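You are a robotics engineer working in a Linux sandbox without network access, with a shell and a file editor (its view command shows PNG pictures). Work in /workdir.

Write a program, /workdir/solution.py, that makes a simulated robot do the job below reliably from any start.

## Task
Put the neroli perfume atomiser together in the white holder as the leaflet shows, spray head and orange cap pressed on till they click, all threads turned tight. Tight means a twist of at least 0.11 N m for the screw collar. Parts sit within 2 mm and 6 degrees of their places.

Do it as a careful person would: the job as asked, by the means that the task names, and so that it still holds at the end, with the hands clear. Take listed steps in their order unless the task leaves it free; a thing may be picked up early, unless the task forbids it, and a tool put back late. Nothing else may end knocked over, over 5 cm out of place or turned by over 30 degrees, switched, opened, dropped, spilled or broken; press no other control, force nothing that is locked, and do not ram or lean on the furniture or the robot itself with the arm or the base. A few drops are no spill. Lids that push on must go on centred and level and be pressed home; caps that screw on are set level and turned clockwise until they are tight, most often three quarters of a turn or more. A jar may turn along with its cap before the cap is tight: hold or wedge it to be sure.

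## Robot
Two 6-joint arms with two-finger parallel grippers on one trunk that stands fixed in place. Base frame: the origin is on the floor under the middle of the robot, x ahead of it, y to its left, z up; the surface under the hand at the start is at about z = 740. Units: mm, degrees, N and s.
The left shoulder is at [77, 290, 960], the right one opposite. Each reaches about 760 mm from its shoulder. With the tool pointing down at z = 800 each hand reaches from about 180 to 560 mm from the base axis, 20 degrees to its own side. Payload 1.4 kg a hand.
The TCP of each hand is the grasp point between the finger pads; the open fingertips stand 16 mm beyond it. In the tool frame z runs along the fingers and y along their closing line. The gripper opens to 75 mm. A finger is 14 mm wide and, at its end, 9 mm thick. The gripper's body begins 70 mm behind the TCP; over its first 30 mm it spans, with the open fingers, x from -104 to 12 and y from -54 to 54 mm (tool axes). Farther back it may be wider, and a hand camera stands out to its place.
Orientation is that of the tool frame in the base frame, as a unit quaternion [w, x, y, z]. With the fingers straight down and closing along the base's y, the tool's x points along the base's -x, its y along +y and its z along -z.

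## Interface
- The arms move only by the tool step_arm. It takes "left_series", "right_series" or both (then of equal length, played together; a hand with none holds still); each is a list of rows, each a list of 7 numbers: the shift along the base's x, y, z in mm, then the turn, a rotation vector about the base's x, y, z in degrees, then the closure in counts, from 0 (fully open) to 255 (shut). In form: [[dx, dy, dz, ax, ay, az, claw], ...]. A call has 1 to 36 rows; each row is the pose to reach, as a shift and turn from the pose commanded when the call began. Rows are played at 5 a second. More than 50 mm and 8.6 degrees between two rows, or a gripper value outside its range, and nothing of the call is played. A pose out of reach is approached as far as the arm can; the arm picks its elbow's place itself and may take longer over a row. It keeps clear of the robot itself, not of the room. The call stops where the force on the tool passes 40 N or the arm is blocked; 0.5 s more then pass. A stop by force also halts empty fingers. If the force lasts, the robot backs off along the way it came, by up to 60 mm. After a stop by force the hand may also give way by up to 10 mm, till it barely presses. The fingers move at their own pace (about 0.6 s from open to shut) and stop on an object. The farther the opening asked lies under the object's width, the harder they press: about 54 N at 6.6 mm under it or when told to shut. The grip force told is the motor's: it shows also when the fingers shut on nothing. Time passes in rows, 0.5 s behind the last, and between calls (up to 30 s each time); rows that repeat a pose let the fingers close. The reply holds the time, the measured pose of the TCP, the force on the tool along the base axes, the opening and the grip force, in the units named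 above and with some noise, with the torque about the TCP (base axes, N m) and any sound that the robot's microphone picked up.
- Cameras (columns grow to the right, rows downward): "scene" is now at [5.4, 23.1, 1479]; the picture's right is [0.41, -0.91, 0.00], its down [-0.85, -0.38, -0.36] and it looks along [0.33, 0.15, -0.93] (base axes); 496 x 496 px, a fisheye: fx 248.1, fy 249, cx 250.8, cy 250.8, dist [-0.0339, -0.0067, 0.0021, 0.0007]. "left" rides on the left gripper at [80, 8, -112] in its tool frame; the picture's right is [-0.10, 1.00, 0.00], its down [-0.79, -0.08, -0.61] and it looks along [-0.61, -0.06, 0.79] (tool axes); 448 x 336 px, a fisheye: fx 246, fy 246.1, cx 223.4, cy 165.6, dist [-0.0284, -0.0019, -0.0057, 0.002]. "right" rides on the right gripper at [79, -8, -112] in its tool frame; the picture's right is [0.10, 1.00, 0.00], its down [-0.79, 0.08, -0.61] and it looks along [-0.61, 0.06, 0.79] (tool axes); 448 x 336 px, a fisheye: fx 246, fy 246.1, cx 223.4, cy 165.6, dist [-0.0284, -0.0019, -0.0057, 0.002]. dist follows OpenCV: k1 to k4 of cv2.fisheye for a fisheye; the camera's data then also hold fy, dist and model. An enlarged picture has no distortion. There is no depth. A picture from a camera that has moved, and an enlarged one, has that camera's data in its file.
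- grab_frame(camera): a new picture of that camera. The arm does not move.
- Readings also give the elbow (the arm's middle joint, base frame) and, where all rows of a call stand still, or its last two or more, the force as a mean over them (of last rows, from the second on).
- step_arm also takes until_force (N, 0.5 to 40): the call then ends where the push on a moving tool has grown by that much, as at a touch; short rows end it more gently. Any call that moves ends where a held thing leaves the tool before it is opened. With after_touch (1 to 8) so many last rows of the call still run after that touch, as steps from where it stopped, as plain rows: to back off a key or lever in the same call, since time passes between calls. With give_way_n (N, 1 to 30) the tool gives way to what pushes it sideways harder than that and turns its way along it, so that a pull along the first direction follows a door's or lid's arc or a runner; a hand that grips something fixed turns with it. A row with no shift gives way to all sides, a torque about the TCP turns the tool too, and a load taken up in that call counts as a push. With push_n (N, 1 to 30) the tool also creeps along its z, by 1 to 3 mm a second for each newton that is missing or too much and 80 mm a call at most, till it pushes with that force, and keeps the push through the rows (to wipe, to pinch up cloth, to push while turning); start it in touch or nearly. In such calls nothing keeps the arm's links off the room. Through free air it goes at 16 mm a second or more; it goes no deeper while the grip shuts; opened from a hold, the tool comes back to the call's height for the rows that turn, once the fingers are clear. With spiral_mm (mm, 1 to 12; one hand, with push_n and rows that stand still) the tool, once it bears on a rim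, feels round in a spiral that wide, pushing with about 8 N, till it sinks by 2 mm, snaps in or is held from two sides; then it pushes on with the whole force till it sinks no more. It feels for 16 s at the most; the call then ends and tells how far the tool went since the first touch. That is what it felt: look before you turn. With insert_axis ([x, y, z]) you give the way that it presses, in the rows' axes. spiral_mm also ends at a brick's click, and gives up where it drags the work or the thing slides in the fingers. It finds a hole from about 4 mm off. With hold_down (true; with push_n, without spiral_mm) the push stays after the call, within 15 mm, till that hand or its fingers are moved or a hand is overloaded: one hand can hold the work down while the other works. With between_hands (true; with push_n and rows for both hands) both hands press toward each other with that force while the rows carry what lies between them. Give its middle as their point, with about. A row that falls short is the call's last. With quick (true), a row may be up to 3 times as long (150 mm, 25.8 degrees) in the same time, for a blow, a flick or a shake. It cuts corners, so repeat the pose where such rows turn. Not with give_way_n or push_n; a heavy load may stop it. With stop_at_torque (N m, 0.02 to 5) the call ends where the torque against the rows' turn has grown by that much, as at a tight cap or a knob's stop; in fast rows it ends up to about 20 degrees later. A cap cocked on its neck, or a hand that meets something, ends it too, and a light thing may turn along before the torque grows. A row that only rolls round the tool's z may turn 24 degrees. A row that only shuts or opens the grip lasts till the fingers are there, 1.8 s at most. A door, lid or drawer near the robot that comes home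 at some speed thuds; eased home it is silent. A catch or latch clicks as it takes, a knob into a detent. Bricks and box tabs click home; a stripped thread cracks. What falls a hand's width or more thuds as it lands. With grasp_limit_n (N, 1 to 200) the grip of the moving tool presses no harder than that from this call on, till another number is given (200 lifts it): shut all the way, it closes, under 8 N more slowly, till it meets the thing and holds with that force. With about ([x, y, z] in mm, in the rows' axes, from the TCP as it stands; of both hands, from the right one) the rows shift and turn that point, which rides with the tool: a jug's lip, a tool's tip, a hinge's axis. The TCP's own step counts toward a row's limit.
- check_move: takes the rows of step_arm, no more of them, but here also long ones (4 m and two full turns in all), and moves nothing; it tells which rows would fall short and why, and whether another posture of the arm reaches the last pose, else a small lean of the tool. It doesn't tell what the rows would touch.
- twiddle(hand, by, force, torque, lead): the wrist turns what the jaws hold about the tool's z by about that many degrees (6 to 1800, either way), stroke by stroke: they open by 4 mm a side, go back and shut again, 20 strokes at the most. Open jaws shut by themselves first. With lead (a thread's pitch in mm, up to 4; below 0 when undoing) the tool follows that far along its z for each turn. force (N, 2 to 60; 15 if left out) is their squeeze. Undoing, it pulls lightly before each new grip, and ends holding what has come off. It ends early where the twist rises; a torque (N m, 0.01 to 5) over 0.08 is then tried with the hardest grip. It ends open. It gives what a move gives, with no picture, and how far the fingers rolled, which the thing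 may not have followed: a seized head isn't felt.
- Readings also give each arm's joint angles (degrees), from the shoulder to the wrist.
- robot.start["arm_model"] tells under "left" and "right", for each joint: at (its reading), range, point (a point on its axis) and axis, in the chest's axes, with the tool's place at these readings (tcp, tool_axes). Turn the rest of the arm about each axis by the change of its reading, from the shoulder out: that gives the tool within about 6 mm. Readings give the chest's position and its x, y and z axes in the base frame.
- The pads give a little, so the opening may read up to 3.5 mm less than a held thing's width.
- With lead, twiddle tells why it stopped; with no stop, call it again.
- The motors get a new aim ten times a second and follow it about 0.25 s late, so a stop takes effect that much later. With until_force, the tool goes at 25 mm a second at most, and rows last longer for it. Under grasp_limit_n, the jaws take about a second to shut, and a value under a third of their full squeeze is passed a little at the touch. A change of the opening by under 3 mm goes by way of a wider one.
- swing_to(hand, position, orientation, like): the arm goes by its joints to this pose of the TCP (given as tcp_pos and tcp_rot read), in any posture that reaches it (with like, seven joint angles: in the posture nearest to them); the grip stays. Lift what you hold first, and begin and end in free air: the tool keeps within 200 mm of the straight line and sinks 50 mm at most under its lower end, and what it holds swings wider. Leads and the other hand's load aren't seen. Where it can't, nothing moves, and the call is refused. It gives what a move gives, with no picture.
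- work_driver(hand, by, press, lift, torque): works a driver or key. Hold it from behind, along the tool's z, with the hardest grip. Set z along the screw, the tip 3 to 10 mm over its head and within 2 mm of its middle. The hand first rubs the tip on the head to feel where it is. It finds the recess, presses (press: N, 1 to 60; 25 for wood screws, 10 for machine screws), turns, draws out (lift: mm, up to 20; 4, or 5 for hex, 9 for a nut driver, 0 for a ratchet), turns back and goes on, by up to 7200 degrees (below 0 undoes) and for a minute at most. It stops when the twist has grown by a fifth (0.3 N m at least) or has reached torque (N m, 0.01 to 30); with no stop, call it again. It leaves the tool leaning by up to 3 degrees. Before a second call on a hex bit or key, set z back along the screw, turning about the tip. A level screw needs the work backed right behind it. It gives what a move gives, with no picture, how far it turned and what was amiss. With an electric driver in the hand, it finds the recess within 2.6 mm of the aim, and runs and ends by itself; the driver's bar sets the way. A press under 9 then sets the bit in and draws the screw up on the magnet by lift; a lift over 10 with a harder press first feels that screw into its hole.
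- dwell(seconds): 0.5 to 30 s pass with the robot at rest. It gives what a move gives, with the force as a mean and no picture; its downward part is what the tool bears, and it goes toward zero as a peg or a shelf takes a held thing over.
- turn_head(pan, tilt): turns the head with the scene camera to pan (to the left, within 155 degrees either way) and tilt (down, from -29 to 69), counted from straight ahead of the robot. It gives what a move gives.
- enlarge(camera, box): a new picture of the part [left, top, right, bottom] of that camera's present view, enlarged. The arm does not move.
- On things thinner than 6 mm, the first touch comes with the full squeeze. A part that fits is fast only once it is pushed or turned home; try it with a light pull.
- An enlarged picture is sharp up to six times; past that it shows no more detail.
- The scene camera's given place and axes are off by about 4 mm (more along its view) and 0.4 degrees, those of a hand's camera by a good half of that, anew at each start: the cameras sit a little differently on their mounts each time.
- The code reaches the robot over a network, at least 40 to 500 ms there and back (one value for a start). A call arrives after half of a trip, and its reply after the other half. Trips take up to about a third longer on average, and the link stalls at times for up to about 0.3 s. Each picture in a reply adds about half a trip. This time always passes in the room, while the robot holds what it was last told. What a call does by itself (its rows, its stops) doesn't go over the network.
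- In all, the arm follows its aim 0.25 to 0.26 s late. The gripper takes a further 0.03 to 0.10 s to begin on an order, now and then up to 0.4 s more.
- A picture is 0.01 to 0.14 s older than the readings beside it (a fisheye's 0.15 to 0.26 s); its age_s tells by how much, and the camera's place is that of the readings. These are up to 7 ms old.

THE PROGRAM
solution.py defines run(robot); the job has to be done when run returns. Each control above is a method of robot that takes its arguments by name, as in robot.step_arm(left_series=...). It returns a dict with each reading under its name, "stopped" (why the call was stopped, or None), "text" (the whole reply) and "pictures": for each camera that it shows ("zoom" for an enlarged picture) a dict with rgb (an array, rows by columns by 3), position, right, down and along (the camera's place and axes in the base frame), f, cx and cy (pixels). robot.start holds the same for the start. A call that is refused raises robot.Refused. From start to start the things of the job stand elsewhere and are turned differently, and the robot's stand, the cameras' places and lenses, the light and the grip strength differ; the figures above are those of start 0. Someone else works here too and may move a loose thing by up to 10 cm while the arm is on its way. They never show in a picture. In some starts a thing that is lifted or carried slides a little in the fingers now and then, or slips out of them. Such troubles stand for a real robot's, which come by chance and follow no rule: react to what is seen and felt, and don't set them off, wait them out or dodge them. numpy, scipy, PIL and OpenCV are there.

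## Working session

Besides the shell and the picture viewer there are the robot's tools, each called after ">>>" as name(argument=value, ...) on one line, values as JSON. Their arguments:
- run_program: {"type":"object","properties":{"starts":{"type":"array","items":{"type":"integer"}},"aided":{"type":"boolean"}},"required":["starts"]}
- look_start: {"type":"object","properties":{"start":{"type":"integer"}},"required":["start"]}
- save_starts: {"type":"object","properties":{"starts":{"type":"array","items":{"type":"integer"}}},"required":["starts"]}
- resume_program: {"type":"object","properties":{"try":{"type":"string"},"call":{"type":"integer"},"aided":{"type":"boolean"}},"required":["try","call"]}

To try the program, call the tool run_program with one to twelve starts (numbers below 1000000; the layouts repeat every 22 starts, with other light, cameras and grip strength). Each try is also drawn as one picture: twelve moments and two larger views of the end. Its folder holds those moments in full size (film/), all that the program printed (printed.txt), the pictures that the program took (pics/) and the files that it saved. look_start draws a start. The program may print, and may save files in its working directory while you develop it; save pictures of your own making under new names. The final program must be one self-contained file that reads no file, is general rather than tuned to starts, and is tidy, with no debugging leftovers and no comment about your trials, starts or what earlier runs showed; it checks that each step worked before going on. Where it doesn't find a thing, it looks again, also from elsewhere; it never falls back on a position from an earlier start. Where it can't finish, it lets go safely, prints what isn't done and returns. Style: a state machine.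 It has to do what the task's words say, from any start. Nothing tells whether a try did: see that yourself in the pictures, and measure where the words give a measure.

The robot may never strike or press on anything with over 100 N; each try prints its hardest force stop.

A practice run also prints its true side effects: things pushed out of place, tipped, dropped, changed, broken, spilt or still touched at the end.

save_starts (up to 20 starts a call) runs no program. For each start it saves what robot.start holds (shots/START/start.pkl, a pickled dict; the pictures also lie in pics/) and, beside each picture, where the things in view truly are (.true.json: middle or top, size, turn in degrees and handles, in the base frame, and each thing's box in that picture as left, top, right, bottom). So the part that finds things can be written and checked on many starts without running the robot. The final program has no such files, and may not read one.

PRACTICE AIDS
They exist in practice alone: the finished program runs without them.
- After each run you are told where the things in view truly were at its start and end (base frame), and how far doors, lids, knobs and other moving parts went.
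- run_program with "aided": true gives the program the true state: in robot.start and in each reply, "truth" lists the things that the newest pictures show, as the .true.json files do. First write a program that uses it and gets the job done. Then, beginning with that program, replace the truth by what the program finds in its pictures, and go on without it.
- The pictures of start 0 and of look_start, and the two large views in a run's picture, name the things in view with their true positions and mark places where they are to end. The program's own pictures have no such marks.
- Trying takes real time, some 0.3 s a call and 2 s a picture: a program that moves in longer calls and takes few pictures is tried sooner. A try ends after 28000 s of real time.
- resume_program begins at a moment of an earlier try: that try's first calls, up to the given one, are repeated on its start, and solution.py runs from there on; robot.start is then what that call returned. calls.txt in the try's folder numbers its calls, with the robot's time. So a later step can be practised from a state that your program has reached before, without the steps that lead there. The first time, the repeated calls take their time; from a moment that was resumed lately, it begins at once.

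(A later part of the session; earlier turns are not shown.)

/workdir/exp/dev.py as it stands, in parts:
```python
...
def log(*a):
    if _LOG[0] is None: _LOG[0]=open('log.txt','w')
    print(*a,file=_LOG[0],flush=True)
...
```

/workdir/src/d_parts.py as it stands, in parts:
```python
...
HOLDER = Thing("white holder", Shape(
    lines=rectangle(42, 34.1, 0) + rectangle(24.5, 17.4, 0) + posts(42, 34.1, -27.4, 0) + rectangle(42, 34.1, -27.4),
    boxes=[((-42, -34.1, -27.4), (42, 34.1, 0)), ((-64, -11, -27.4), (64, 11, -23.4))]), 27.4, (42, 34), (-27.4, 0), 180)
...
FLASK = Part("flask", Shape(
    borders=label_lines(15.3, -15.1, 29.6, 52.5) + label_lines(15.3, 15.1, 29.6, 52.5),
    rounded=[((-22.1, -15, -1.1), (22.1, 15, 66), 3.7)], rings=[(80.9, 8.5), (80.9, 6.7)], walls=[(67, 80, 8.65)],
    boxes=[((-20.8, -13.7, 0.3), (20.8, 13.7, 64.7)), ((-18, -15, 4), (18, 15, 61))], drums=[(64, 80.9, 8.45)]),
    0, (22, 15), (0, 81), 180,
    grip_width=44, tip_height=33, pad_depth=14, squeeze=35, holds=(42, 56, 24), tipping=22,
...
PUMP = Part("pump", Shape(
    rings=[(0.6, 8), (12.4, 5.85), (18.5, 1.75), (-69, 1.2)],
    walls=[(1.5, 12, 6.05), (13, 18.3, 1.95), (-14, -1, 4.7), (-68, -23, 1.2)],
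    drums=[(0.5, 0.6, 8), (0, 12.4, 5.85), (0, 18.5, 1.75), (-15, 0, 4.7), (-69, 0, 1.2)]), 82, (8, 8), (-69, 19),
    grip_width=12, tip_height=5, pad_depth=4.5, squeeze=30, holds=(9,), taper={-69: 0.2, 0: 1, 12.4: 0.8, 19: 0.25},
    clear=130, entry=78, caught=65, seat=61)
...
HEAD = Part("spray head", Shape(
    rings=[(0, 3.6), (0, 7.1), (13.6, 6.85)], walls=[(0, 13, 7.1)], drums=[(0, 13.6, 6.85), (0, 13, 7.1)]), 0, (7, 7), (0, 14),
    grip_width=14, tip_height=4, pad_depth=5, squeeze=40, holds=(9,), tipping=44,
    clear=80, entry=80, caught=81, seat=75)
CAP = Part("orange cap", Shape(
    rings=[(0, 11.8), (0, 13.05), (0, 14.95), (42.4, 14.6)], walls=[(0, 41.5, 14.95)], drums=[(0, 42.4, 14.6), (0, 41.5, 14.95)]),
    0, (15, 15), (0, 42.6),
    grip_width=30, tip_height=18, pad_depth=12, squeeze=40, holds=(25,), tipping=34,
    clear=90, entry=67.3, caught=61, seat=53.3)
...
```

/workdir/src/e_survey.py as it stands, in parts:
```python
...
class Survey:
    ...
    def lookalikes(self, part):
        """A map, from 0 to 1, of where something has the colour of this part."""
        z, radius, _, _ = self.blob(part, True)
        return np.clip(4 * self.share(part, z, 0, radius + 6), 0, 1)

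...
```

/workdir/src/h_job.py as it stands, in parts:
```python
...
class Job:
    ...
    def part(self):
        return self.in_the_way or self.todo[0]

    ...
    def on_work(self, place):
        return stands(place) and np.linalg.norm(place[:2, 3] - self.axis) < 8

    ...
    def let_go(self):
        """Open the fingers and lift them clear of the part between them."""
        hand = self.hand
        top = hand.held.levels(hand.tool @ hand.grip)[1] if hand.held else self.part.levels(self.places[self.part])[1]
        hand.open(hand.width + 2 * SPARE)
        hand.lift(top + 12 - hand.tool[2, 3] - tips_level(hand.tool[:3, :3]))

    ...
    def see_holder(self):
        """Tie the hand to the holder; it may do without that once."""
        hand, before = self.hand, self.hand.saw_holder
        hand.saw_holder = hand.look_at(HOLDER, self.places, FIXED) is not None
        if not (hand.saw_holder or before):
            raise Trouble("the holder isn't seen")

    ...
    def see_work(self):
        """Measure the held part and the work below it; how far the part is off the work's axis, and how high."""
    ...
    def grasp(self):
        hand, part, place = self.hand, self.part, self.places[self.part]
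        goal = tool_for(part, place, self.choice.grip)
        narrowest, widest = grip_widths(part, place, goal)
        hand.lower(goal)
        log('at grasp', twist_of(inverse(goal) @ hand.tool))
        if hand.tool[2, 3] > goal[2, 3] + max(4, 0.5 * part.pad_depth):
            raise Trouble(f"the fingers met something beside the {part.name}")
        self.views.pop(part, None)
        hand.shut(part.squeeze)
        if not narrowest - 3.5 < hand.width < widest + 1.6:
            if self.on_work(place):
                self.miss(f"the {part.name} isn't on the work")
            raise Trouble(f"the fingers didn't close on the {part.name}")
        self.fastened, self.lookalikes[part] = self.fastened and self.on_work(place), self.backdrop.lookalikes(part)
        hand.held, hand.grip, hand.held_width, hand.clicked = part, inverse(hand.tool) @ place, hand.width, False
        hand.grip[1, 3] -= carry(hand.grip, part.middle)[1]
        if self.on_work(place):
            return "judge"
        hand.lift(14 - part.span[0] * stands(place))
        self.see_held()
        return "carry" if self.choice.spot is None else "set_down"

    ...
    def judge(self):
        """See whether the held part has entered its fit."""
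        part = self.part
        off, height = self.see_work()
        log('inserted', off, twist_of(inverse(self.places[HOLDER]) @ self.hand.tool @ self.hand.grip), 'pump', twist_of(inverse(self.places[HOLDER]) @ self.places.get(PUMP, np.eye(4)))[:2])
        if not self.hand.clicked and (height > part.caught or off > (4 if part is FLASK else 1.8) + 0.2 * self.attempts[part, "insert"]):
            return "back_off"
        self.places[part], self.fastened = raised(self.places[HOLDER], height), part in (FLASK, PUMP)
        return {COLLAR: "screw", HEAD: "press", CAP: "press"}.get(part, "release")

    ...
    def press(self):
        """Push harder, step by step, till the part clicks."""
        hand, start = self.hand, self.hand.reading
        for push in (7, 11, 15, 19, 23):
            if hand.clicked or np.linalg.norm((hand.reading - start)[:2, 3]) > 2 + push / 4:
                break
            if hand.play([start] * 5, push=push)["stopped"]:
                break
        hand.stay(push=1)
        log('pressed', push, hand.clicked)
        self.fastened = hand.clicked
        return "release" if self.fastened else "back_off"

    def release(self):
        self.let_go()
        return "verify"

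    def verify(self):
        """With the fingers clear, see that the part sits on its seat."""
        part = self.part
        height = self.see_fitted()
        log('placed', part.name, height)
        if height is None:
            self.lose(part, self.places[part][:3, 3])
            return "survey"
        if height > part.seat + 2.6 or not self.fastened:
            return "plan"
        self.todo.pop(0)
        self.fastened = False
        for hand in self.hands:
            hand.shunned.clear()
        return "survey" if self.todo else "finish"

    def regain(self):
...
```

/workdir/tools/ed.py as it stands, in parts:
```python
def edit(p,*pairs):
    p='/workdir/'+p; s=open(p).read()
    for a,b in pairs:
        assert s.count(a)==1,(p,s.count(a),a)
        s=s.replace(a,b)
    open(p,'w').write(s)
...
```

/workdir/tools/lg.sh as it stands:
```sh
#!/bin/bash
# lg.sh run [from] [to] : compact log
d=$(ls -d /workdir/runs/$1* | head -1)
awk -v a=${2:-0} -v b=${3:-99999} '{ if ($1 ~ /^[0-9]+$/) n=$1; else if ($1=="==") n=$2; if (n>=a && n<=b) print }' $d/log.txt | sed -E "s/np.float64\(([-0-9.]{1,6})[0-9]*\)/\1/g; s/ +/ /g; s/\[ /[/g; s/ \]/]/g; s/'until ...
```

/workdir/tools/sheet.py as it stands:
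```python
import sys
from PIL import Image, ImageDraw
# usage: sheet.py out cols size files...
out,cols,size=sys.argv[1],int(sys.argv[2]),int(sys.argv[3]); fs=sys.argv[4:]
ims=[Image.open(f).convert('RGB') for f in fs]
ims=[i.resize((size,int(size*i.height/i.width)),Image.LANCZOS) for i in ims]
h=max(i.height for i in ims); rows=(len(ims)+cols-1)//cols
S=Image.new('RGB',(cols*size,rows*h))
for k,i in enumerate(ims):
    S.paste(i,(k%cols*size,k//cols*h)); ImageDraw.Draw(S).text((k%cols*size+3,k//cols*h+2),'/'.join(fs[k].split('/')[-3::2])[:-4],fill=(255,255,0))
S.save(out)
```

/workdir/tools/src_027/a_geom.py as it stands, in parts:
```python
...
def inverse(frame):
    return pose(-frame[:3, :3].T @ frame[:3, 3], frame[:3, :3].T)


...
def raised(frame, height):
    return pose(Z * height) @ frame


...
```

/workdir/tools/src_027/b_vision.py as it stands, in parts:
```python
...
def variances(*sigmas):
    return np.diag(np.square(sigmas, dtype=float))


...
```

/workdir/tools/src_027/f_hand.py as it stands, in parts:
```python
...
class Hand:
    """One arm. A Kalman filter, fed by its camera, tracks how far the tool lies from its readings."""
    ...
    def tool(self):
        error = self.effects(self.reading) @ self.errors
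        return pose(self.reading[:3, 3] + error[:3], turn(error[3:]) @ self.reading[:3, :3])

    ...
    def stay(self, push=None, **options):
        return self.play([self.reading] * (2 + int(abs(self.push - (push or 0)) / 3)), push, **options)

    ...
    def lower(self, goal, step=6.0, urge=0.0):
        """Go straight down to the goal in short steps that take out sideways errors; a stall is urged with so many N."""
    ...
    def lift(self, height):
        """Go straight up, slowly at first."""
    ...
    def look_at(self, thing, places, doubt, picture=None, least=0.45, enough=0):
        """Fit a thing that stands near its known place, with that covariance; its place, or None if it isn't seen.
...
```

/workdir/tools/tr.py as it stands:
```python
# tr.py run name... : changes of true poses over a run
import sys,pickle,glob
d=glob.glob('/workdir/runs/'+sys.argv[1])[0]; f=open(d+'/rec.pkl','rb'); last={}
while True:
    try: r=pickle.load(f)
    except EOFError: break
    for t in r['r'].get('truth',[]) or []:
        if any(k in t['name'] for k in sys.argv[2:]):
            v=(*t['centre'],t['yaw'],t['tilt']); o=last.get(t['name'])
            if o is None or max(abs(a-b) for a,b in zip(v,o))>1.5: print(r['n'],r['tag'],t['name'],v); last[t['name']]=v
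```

View /workdir/runs/028_start151/film.png

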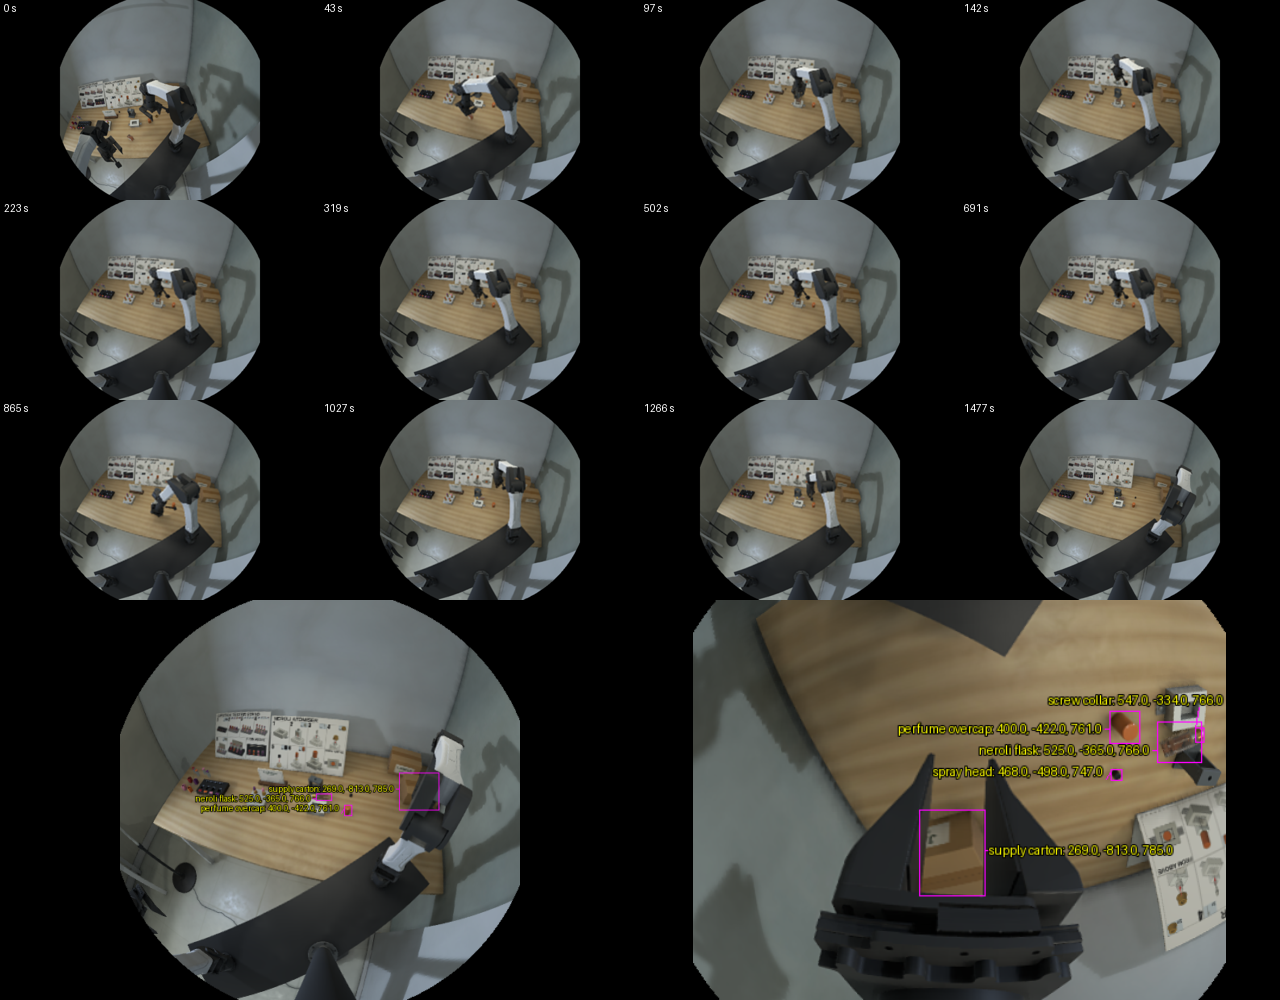

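```bash
cd /workdir; tools/py tools/tr.py 028_start151 "neroli flask" "spray head" 2>/dev/null | awk '$1>=322 && $1<=535' | head -70 | cut -c1-90; tools/lg.sh 028_start151 322 350 | cut -c1-230 | head -60; tools/py tools/sheet.py /tmp/a.png 4 400 runs/028_start151/ov_32[56]_* runs/028_start151/ov_33[45]_* runs/028_start151/ov_349_*
```

```text
327 press spray head (492.0, -315.0, 852.0, -177.0, 1)
328 press spray head (492.0, -315.0, 850.0, -177.0, 1)
331 release spray head (490.0, -315.0, 850.0, -177.0, 0)
351 back_off neroli flask (490.0, -315.0, 794.0, -136.0, 1)
351 back_off spray head (489.0, -316.0, 855.0, -177.0, 1)
354 insert neroli flask (492.0, -315.0, 796.0, -136.0, 1)
354 insert spray head (491.0, -316.0, 858.0, -177.0, 1)
355 insert neroli flask (492.0, -315.0, 794.0, -135.0, 0)
355 insert spray head (492.0, -316.0, 856.0, -177.0, 1)
356 insert neroli flask (492.0, -315.0, 796.0, -135.0, 0)
357 insert spray head (492.0, -316.0, 858.0, -177.0, 1)
359 insert neroli flask (493.0, -315.0, 794.0, -135.0, 1)
359 insert spray head (493.0, -316.0, 856.0, -177.0, 1)
360 insert neroli flask (492.0, -315.0, 791.0, -135.0, 1)
360 insert spray head (493.0, -316.0, 852.0, -177.0, 1)
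361 insert neroli flask (492.0, -315.0, 789.0, -135.0, 1)
361 insert spray head (494.0, -315.0, 850.0, -177.0, 1)
371 press spray head (493.0, -315.0, 848.0, -177.0, 1)
373 back_off spray head (494.0, -315.0, 850.0, -177.0, 1)
374 back_off neroli flask (492.0, -315.0, 797.0, -135.0, 1)
374 back_off spray head (494.0, -316.0, 858.0, -177.0, 1)
379 insert neroli flask (493.0, -315.0, 794.0, -135.0, 2)
379 insert spray head (495.0, -316.0, 855.0, -177.0, 1)
381 insert neroli flask (493.0, -315.0, 792.0, -135.0, 1)
381 insert spray head (495.0, -316.0, 853.0, -177.0, 1)
382 insert neroli flask (492.0, -315.0, 789.0, -135.0, 1)
382 insert spray head (494.0, -316.0, 849.0, -177.0, 1)
393 back_off neroli flask (492.0, -315.0, 798.0, -135.0, 1)
393 back_off spray head (493.0, -315.0, 858.0, -177.0, 1)
396 insert neroli flask (493.0, -315.0, 796.0, -135.0, 1)
396 insert spray head (495.0, -315.0, 857.0, -177.0, 1)
398 insert neroli flask (493.0, -315.0, 791.0, -135.0, 1)
398 insert spray head (494.0, -315.0, 852.0, -177.0, 1)
399 insert neroli flask (492.0, -315.0, 789.0, -135.0, 1)
399 insert spray head (494.0, -315.0, 849.0, -177.0, 1)
413 back_off spray head (494.0, -315.0, 851.0, -177.0, 0)
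414 back_off neroli flask (493.0, -315.0, 799.0, -135.0, 1)
414 back_off spray head (494.0, -316.0, 860.0, -177.0, 0)
419 insert neroli flask (492.0, -315.0, 791.0, -135.0, 1)
419 insert spray head (492.0, -316.0, 852.0, -177.0, 2)
420 insert neroli flask (492.0, -315.0, 794.0, -135.0, 1)
420 insert spray head (492.0, -316.0, 855.0, -177.0, 3)
422 insert neroli flask (492.0, -315.0, 791.0, -135.0, 1)
422 insert spray head (493.0, -316.0, 852.0, -177.0, 3)
423 insert neroli flask (492.0, -315.0, 789.0, -135.0, 1)
423 insert spray head (493.0, -316.0, 850.0, -177.0, 3)
433 press spray head (493.0, -315.0, 848.0, -176.0, 3)
435 back_off spray head (492.0, -316.0, 851.0, -176.0, 3)
436 back_off neroli flask (492.0, -315.0, 799.0, -135.0, 0)
436 back_off spray head (492.0, -316.0, 860.0, -176.0, 3)
437 insert neroli flask (493.0, -315.0, 800.0, -135.0, 2)
437 insert spray head (495.0, -316.0, 861.0, -176.0, 1)
438 insert neroli flask (493.0, -315.0, 797.0, -135.0, 2)
438 insert spray head (496.0, -315.0, 858.0, -176.0, 1)
442 insert neroli flask (493.0, -315.0, 794.0, -135.0, 1)
442 insert spray head (493.0, -316.0, 854.0, -177.0, 2)
444 insert neroli flask (493.0, -315.0, 796.0, -135.0, 2)
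444 insert spray head (495.0, -316.0, 857.0, -176.0, 3)
445 insert neroli flask (493.0, -315.0, 798.0, -135.0, 2)
446 insert neroli flask (493.0, -315.0, 796.0, -135.0, 2)
447 insert spray head (495.0, -316.0, 855.0, -176.0, 3)
448 insert neroli flask (493.0, -315.0, 792.0, -135.0, 2)
448 insert spray head (495.0, -316.0, 853.0, -176.0, 3)
449 insert neroli flask (493.0, -315.0, 790.0, -135.0, 2)
449 insert spray head (495.0, -316.0, 851.0, -176.0, 3)
454 judge spray head (494.0, -316.0, 849.0, -176.0, 3)
456 press neroli flask (492.0, -314.0, 788.0, -135.0, 0)
456 press spray head (493.0, -314.0, 849.0, -176.0, 3)
463 back_off neroli flask (492.0, -315.0, 797.0, -135.0, 0)
463 back_off spray head (492.0, -315.0, 858.0, -176.0, 3)
 322 r 1x[2.9 -0. 3.3 -0. -0.9 -0.1 255.] {uf: 12} -> [490.9 -314. 868.6] F[-0.6 0.4 1.9] T[0.0, 0.03, 0.01] w12.7 g35.2
 323 r 1x[-3. -1. -4.2 0.1 0.9 -0.2 255.] {uf: 12} -> [490.5 -314.8 868.1] F[-0.6 -0.3 3.4] T[0.03, 0.01, 0.0] w12.7 g35.7
 324 r 2x[0.1 -0.1 4.5 0. -0.1 -0.2 255.] -> [490.8 -315.2 868.3] F[0.3 0.2 0.2] T[0.02, -0.02, -0.01] w12.7 g34.9
== 324 judge spray head t=631 rss=313 cpu=70
 325 fit white holder s=0.80 n=502 d=[-0.8 -0.3 -0.2 -0. 0. -0.1] sig=[0.7 0.7 0.7 0.2 0.2 0.2] f=637 dist=216
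 326 fit spray head s=0.91 n=157 d=[0.1 -0. -0. 0.5 -1.9 0.] sig=[2.9 1.1 3. 1.4 3.9 1.2] f=1311 dist=151
inserted 0.52 [0. -0. 80.3 -0.5 -1.9 -56.8] pump [0.2 -0.5]
== 326 press spray head t=635 rss=313 cpu=70
 327 r 5x[-11.9 0.2 -17.1 0.2 3.4 -0. 255.] -> [490.2 -314.6 866.] F[-1. -0.6 5.2] T[0.02, 0.02, -0.01] w12.7 g35.4
 328 r 5x[-6.6 -0.1 -5.2 0.1 1.7 0.2 255.] -> [489.9 -315.3 863.7] F[0.1 0.6 6.3] T[0.0, 0.02, 0.0] w12.7 g34.6 heard: snap
 329 r 5x[19.4 -1.1 24. -0.2 -5.1 -0.2 255.] -> [489.4 -315.2 864.6] F[0.8 0.3 -0.2] T[0.0, -0.01, 0.01] w12.7 g34.9
pressed 15 True
== 329 release spray head t=645 rss=313 cpu=70
 330 r 2x[1.3 0. 3.9 -0. -0.4 -0. 255.] -> [489.4 -315.1 864.5] F[-1.6 -0.7 -1.] T[-0.02, -0.02, -0.01] w12.7 g34.9
 331 r 3x[0. 0. 0. 0. 0. 0. 164.2] -> [489.5 -315. 865.3] F[1.7 0.3 0.2] T[-0.02, 0.0, 0.0] w26.6 g0.0
 332 r 2x[0.5 0.2 11.3 -0. 0. 0. 164.2] -> [489. -315.2 875.3] F[0.2 -0.2 -1.1] T[-0.02, 0.01, -0.02] w26.6 g0.0
 333 r 2x[-0. 0.6 10.4 0. -0. -0.1 164.2] -> [489.1 -314.6 884.6] F[-1.3 -0.2 -0.7] T[0.03, -0.04, 0.03] w26.6 g0.1
== 333 verify spray head t=649 rss=313 cpu=70
 334 fit white holder s=0.80 n=485 d=[0.4 -0.1 0. -0. -0. 0.] sig=[0.9 0.9 0.8 0.2 0.2 0.2] f=678 dist=232
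 335 fit spray head s=0.51 n=234 d=[-0.4 0.2 -5.7 -0. -0.2 0.] sig=[0.6 0.6 3. 0.7 0.7 0.7] f=1291 dist=165
 335 fit spray head s=0.82 n=237 d=[-1.5 1.3 -3.6 -0.3 -0.2 -0.] sig=[2.6 2.6 3.9 0.8 0.8 0.8] f=1291 dist=165
placed spray head 78.16
== 335 plan spray head t=653 rss=313 cpu=71
plan (1.00, 'right', Grip(yaw=312, lean=15, shallow=False, hold=0), 356.64, 15, None) tilt 0.0
 336 r 3x[0. 0. 0. 0. 0. 0. 0.] -> [489.7 -315.1 886.1] F[-0.2 0.1 0.5] T[0.01, -0.01, 0.0] w74.9 g0.1
== 336 approach spray head t=656 rss=313 cpu=71
 337 r 1x[-14.7 0.9 16.8 -0.2 0.8 -2.9 0.] -> [478.8 -314.3 905.7] F[-2.2 -0.9 0.5] T[0.04, -0.01, 0.01] w74.9 g0.1
 338 fit spray head s=0.89 n=170 d=[-0.3 0.7 -0.2 -0.7 -0.8 -0.] sig=[8.1 8.1 3.1 4. 4. 8.] f=1050 dist=189
 339 r 3x[0. 0. 0. 0. 0. 0. 159.8] -> [476.5 -314.5 904.9] F[-0.1 -0.5 -0.5] T[-0.02, -0.02, 0.0] w27.8 g0.1
 340 r 1x[11.9 -0.7 -22.8 0.2 0.1 0.1 159.8] -> [487. -314.6 884.7] F[-0.2 -0.4 0.3] T[0.04, 0.04, -0.01] w27.8 g0.0
 341 fit spray head s=0.87 n=235 d=[-0.5 -0.3 -0.4 0.1 0.1 0.] sig=[2.3 2.3 1.5 1.1 1.1 2.] f=1287 dist=167
== 341 grasp spray head t=662 rss=313 cpu=72
 342 r 2x[-1.9 -0.5 -7.7 -0. 0.4 0.2 159.8] {uf: 12} -> [486.2 -314.4 878.1] F[2.2 0.6 0.4] T[0.04, 0.0, 0.03] w27.8 g0.1
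 343 r 2x[-0. -0.4 -7.1 -0. 0. -0.1 159.8] {uf: 12} -> [487.4 -315.6 872.4] F[0.4 0.4 0.9] T[0.02, 0.0, 0.0] w27.8 g0.1
 344 r 2x[-0. 0.5 -5.6 -0. 0. 0. 159.8] {uf: 12} -> [487.2 -315.3 866.9] F[0.5 -0.4 -0.5] T[0.0, 0.04, 0.01] w27.8 g0.0
 345 r 1x[0. 0.1 -2.3 -0. 0. 0. 159.8] {uf: 12} -> [486.9 -315.5 865.6] F[0.6 -1.1 -0.2] T[-0.01, 0.0, 0.02] w27.8 g0.0
 346 r 1x[1.9 0.2 1.5 -0. -0.3 0. 159.8] {uf: 12} -> [487.3 -315.2 863.1] F[-1.9 -0.1 0.] T[0.0, 0.0, 0.0] w27.8 g0.0
at grasp [0.9 -0. 0.9 -0. 0.4 -0.1]
 347 r 3x[0. 0. 0. 0. 0. 0. 255.] {'grasp_limit_n': 40} -> [488.4 -315.3 862.8] F[-0.1 -0.1 0.8] T[0.02, -0.01, -0.04] w12.8 g36.6
== 347 judge spray head t=668 rss=313 cpu=72
 348 fit white holder s=0.85 n=506 d=[1. -0.5 0.5 -0. -0.1 0.] sig=[1.1 1.1 0.9 0.3 0.3 0.3] f=628 dist=213
 349 fit spray head s=0.84 n=137 d=[0. -0.2 -0.7 0.2 -0.1 0.] sig=[2. 2.2 3. 3.1 2.8 1.2] f=1319 dist=150
inserted 2.10 [-1.6 0.6 76.6 -0.4 -0.7 -0.1] pump [0.2 -0.5]
== 349 back_off spray head t=671 rss=313 cpu=73
 350 r 2x[0.6 -0.1 -1.4 -0.1 0. -0.1 255.] -> [488.4 -315.7 862.8] F[0.1 -0.5 -0.3] T[0.01, -0.01, -0.02] w12.8 g36.6
```

View /tmp/a.png

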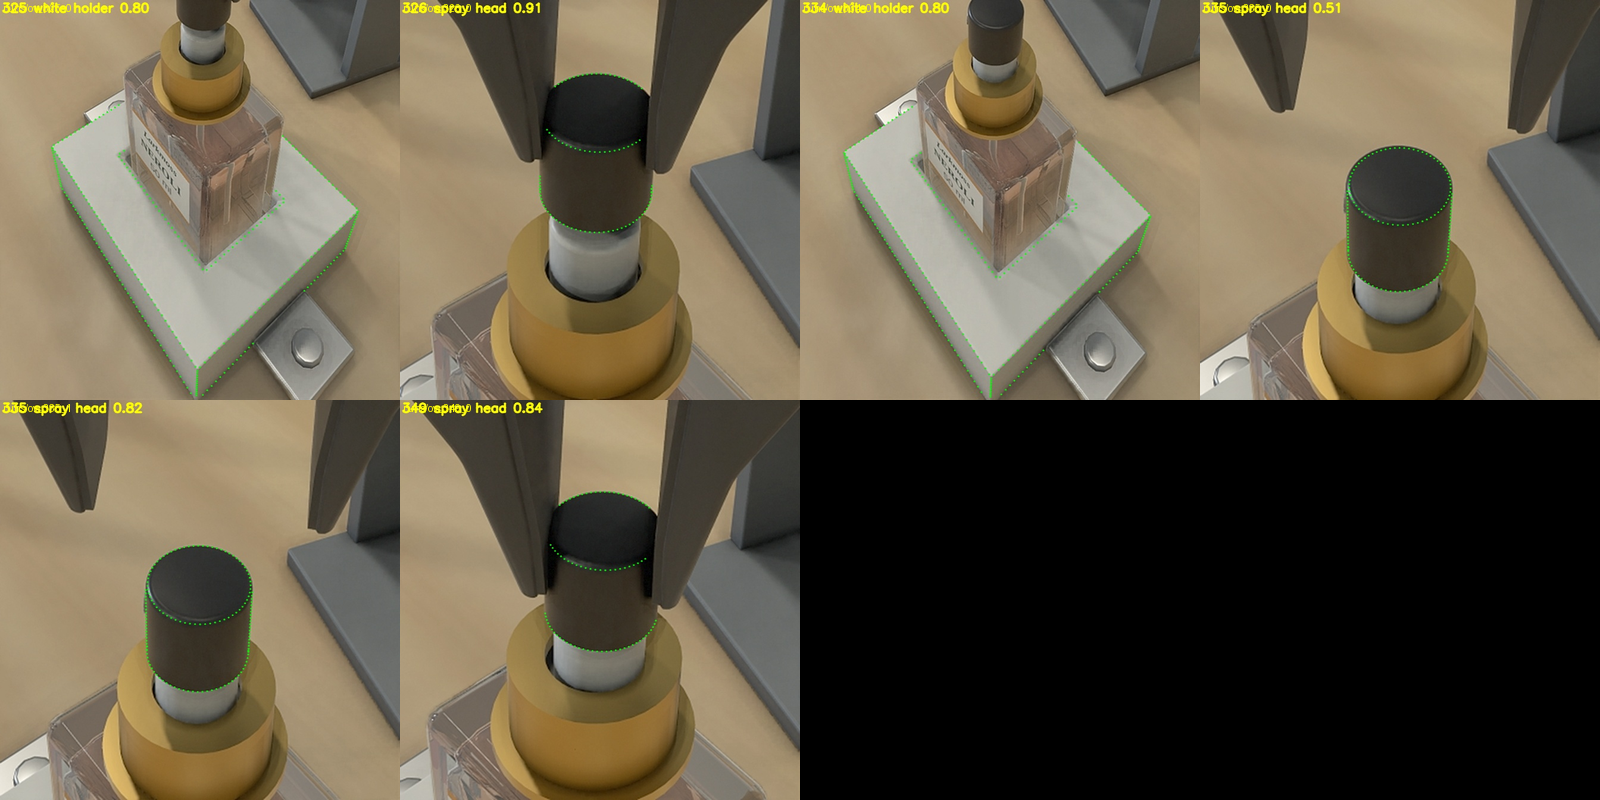

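```bash
cd /workdir; cat > /tmp/e.py <<'EOF'
from ed import *
edit('src/h_job.py',
('''        self.fastened, self.lookalikes[part] = self.fastened and self.on_work(place), self.backdrop.lookalikes(part)
        hand.held, hand.grip, hand.held_width, hand.clicked = part, inverse(hand.tool) @ place, hand.width, False
''','''        self.lookalikes[part] = self.backdrop.lookalikes(part)
        hand.held, hand.grip, hand.held_width = part, inverse(hand.tool) @ place, hand.width
        hand.clicked = self.fastened = self.fastened and self.on_work(place) and part not in (FLASK, PUMP)
'''),
('''        if not self.hand.clicked and (height > part.caught or off > (4 if part is FLASK else 1.8) + 0.2 * self.attempts[part, "insert"]):
''','''        play = (1.8 if part in (PUMP, HEAD) else 4) + 0.2 * self.attempts[part, "insert"]
        if not self.hand.clicked and (height > part.caught or off > play):
'''),
('''        self.fastened = hand.clicked
        return "release" if self.fastened else "back_off"

    def release(self):
        self.let_go()
''','''        self.fastened = hand.clicked
        return "release" if self.fastened else "pull"

    def pull(self):
        """No click was heard; the part is fast all the same if a light pull brings the flask along."""
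        hand, start = self.hand, self.hand.tool
        hand.stay(push=0)
        hand.lift(11)
        self.see_holder()
        flask = hand.look_at(FLASK, self.places, variances(0.7, 0.7, 6, 1, 1, 1))
        log('pulled', None if flask is None else flask[2, 3] - self.places[FLASK][2, 3], hand.tool[2, 3] - start[2, 3])
        if flask is None or flask[2, 3] < self.places[FLASK][2, 3] + 4:
            return "back_off"
        hand.clicked = True
        hand.lower(start, step=4)
        self.fastened = self.see_work()[1] < self.part.seat + 2.6
        return "release"

    def release(self):
        if self.fastened and self.part in (HEAD, CAP):
            self.places[self.part] = raised(self.places[HOLDER], self.part.seat)
        self.let_go()
'''),
('''        if height > part.seat + 2.6 or not self.fastened:
''','''        if not self.fastened or (height > part.seat + 2.6 and part not in (HEAD, CAP)):
'''))
EOF
tools/py /tmp/e.py; cat > exp/r7.py <<'EOF'

# practice only: a deaf robot on even starts, to exercise the light pull
import re
_start=int(re.findall(r'start(\d+)',os.getcwd())[-1]) if 'start' in os.getcwd() else 1
_note=Hand.note
def _deaf_note(self,reply):
    before=self.clicked; _note(self,reply)
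    if _start%2==0: self.clicked=before
    return reply
Hand.note=_deaf_note
EOF
tools/dev.sh exp/r1.py exp/r7.py; tools/py tools/nar.py 028_start149 430 600 | cut -c1-180; tools/py tools/nar.py 028_start148 20 80 | cut -c1-180; tools/py tools/st.py 028 | cut -c1-250
```

```text
plan@438 | plan (5.9 'right' G(24 35 hold=0) 36 35 None) tilt 0.00
approach@439 | TROUBLE the orange cap isn't where it was seen
regain@445 survey@450 | 459 loc (([689.3 -51  761.3]) 0 0) 0.93 ([683 -57 761] -131 0)
   459 likeliest of 3 in 1 views (([689.3 -51  761.3]) 0 0)
plan@459 | plan (20.8 'right' G(18 51 hold=0) 41.6 50 ([420. 20])) tilt 0.00
approach@460 | 462 loc (([689.7 -51.1 761.3]) 0 0) 0.75 ([683 -57 761] -131 0)
   462 likeliest of 2 in 2 views (([689.7 -51.1 761.3]) 0 0)
grasp@469 set_down@486 | TROUBLE the orange cap slipped in the fingers
regain@487 survey@490 | 499 loc (([689.5 -51.8 761.3]) 0 0) 0.94 ([683 -58 761] -129 0)
   499 likeliest of 3 in 1 views (([689.5 -51.9 761.3]) 0 0)
plan@499 | plan (25.5 'right' G(30 51 hold=0) 41.6 50 ([420. 20])) tilt 0.00
approach@500 | 502 loc (([690.1 -51.7 761.3]) 0 0) 0.82 ([683 -58 761] -129 0)
   502 likeliest of 2 in 2 views (([690.1 -51.7 761.3]) 0 0)
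grasp@507 set_down@518 | set down (739.3 782.3) 0.81
survey@535 | 541 loc (([420  21.2 761.3]) 0 0) 0.84 ([416 15 761] -117 0)
   541 likeliest of 2 in 1 views (([420  21.2 761.3]) 0 0)
plan@545 | plan (3.4 'left' G(324 29 hold=0) 324 29 None) tilt 0.00
approach@546 | 548 loc (([420  20.6 761.3]) 0 0) 0.72 ([416 15 761] -117 0)
   548 likeliest of 2 in 2 views (([420  20.6 761.3]) 0 0)
grasp@553 carry@562 insert@567 judge@581 | inserted 0.67 [0.20 -0.60 54.3 -0.10 0.40 -89.9] pump [-0.20 -1.3]
press@583 | pressed 15 True
release@586 verify@591 | placed orange cap 52.4
 finish@593 report@596
plan@23 | plan (2.6 'right' G(270 15 hold=0) -45.2 15 None) tilt 0.00
approach@26 grasp@32 carry@44 | TROUBLE the flask slipped in the fingers
regain@45 survey@48 | 60 loc (([415.5 -408.8 780.5]) 59 0) 0.72 ([419 -419 780] 59 0)
   60 likeliest of 4 in 1 views (([415.4 -408.8 780.5]) 59 0)
plan@60 | plan (7.7 'right' G(270 35 hold=0) -45.2 35 None) tilt 0.00
approach@61 | 63 loc (([419.7 -410.8 780.5]) 59 0) 0.84 ([419 -419 780] 59 0)
   63 likeliest of 5 in 2 views (([419.7 -410.9 780.5]) 59 0)
 grasp@68
028 132  | flask: l35i | pump: l29i | collar: l35iiiiiii | head: r29i | cap: r29i
028 133  | flask: l22i | pump: l35i | collar: l22iii | head: l22i | cap: r35ii
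028 144  | flask: r51D r29i | pump: l29i | collar: r29ii | head: l29i | cap: l15(c18) | stand:D | cap: l35i
028 145  | flask: r15i | pump: r29ii | collar: r15i | head: r15i | cap: r22i
028 146  | flask: r22i | pump: r22i | collar: r15i | head: r8i | cap: r22ii
028 147  | flask: r35i | pump: l29iiii | collar: r22i | head: r22i | cap: r35i
028 148  | flask: r15! r35i | pump: r22i | collar: r15ii | head: r15i | cap: r0i
028 149  | flask: r35i | pump: l35i | collar: l40(c23)ii | head: l35(c42) | stand:D | head: l51(c18)D l29i | cap: r35! r51(c21)D! r51(c26)D l29i
028 150  | flask: l35i | pump: l35ii | collar: l35ii | head: r29! r29iiiii | cap: r29i
028 151  | flask: r8i | pump: r29i | collar: r15i | head: r51(c18)D r15i r15iiiiiiiiAD!D!AD!AD r22(c30)D r-26(c16) r0(c29) r-26(c16)D r15iiiiiiiiiAD r15iiiiiiiii!AD
```

```bash
cd /workdir; for s in 132 150 147 133; do echo $s; grep -E "^inserted|^hover|^pressed|^== [0-9]+ (carry)" runs/028_start$s/log.txt | cut -c1-110 | awk '/^==/{p=$4; print p; next} {print "   ",$0}' | sed -n '/pump$/,$p' | head -34; done | grep -v "^    hover" | head -90
```

```text
132
pump
    inserted 1.0487890181389963 [ -0.1  -1.   60.8   4.   -0.7 -53.5] pump [179.6  37.7]
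collar
    inserted 2.7555284098106347 [  -2.2   -3.4   63.1    0.8    0.2 -101.3] pump [-0.4 -1.4]
    inserted 3.41020198867953 [  -1.2   -4.7   63.6    0.5    0.3 -101.3] pump [-0.4 -1.4]
    inserted 2.626213713231613 [  -3.7   -2.8   63.2    0.8    0.3 -101.1] pump [-1.2 -2. ]
    inserted 1.3881771316598919 [  -3.4   -3.2   63.1    0.4    0.4 -101.4] pump [-2.4 -2.3]
    inserted 1.9907856065418528 [  -4.1   -2.1   63.1    0.1    0.4 -101.5] pump [-2.1 -2.6]
    inserted 1.7733058426722754 [  -3.6   -3.8   63.2    0.6    0.3 -101.3] pump [-2.4 -2.5]
    inserted 1.7919659498749396 [  -0.8   -1.6   60.6    1.5    0.9 -101.3] pump [-2.3 -2.6]
spray
    inserted 1.5398801273969807 [ -1.9   0.   80.    0.3   0.1 -53.9] pump [-0.7 -1.1]
    pressed 15 True
orange
    inserted 0.16303697446598653 [  0.1  -0.1  54.3   0.2  -0.1 -65.4] pump [-0.7 -1.1]
    pressed 19 True
150
pump
    inserted 3.977377380588485 [-2.4 -3.1 60.2 -0.   0.2 -6.2] pump [  78.8 -111.7]
    inserted 1.3796447805668728 [-1.   0.9 61.9 -0.1  0.2 -6.4] pump [  78.8 -111.7]
collar
    inserted 2.3323477430723156 [ -0.8  -2.9  62.9   1.2  -0.  -66.6] pump [-0.  -0.7]
    inserted 0.2232751666316278 [ -0.1  -0.6  56.8   0.3   0.1 -66.5] pump [-0.1 -0.8]
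spray
    inserted 1.5908229672289387 [  1.6  -0.5  81.5  -0.3  -0.5 -18.1] pump [ 0.  -0.3]
    inserted 2.434144330665849 [ -1.   -0.3  79.3  -0.1   2.  -18.2] pump [ 1.4 -0.8]
    inserted 0.8153357597206485 [  2.1  -1.3  76.4   0.1  -0.2 -18.4] pump [ 1.5 -0.8]
    pressed 23 False
    inserted 2.960502914654026 [  2.8   0.3  81.6  -0.1  -0.  -18.2] pump [-0.2  0.2]
    inserted 1.800281365988043 [ -0.6  -1.2  79.3  -0.5   0.3 -18.5] pump [ 1.1 -1.6]
    pressed 15 True
orange
    inserted 0.34556363156122133 [  0.3  -0.2  54.7  -0.   -0.1 -77.9] pump [ 1.1 -1.6]
    pressed 19 True
147
pump
    inserted 2.418828001769336 [ -1.1  -2.1  59.8   1.6  -0.9 -17.7] pump [112.3 -42.6]
    inserted 2.6560351557330977 [ -2.3  -1.3  60.1  -0.5   0.5 -18.1] pump [112.3 -42.6]
    inserted 2.571640310106029 [ -2.   -1.6  60.   -0.5   0.3 -17.8] pump [112.3 -42.6]
    inserted 1.7821766537796262 [ -1.1  -1.4  59.7   0.4  -0.  -18. ] pump [112.3 -42.6]
collar
    inserted 0.3083908186291328 [  0.6   0.5  56.7   0.3   0.3 -78.3] pump [0.9 0.4]
spray
    inserted 0.9998182235963877 [ -0.8   0.4  79.6  -0.2   0.5 -66.3] pump [0.2 0.3]
    pressed 15 True
orange
    inserted 0.7062690212941817 [  0.6  -0.3  54.3  -0.2  -0.7 -78. ] pump [0.2 0.3]
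    pressed 19 True
133
pump
    inserted 0.38402913547089496 [-0.1  0.4 61.9  2.5 -3.  17.7] pump [ 21.7 -94.4]
collar
    inserted 1.8313327608301864 [ -1.9  -1.4  62.4   4.8  -1.1 -66.4] pump [-0.5 -0.3]
    inserted 1.4604998514861982 [ -1.3  -1.5  63.3  -0.   -0.1 -66.3] pump [-0.5 -0.3]
    inserted 0.878291811880963 [ -0.1   0.5  57.2   0.5  -0.2 -66.5] pump [-0.5 -0.3]
spray
    inserted 1.4595551252812589 [  0.1   0.7  79.2   4.2  -0.6 -54.4] pump [-0.6 -0.6]
    pressed 15 True
orange
    inserted 0.6550234216054817 [   0.4   -0.5   65.4   -0.3   -0.5 -126.7] pump [-0.6 -0.6]
    inserted 0.3981570556191444 [   0.1   -0.4   54.6    0.6   -0.2 -126.7] pump [-0.6 -0.6]
    pressed 19 True
```

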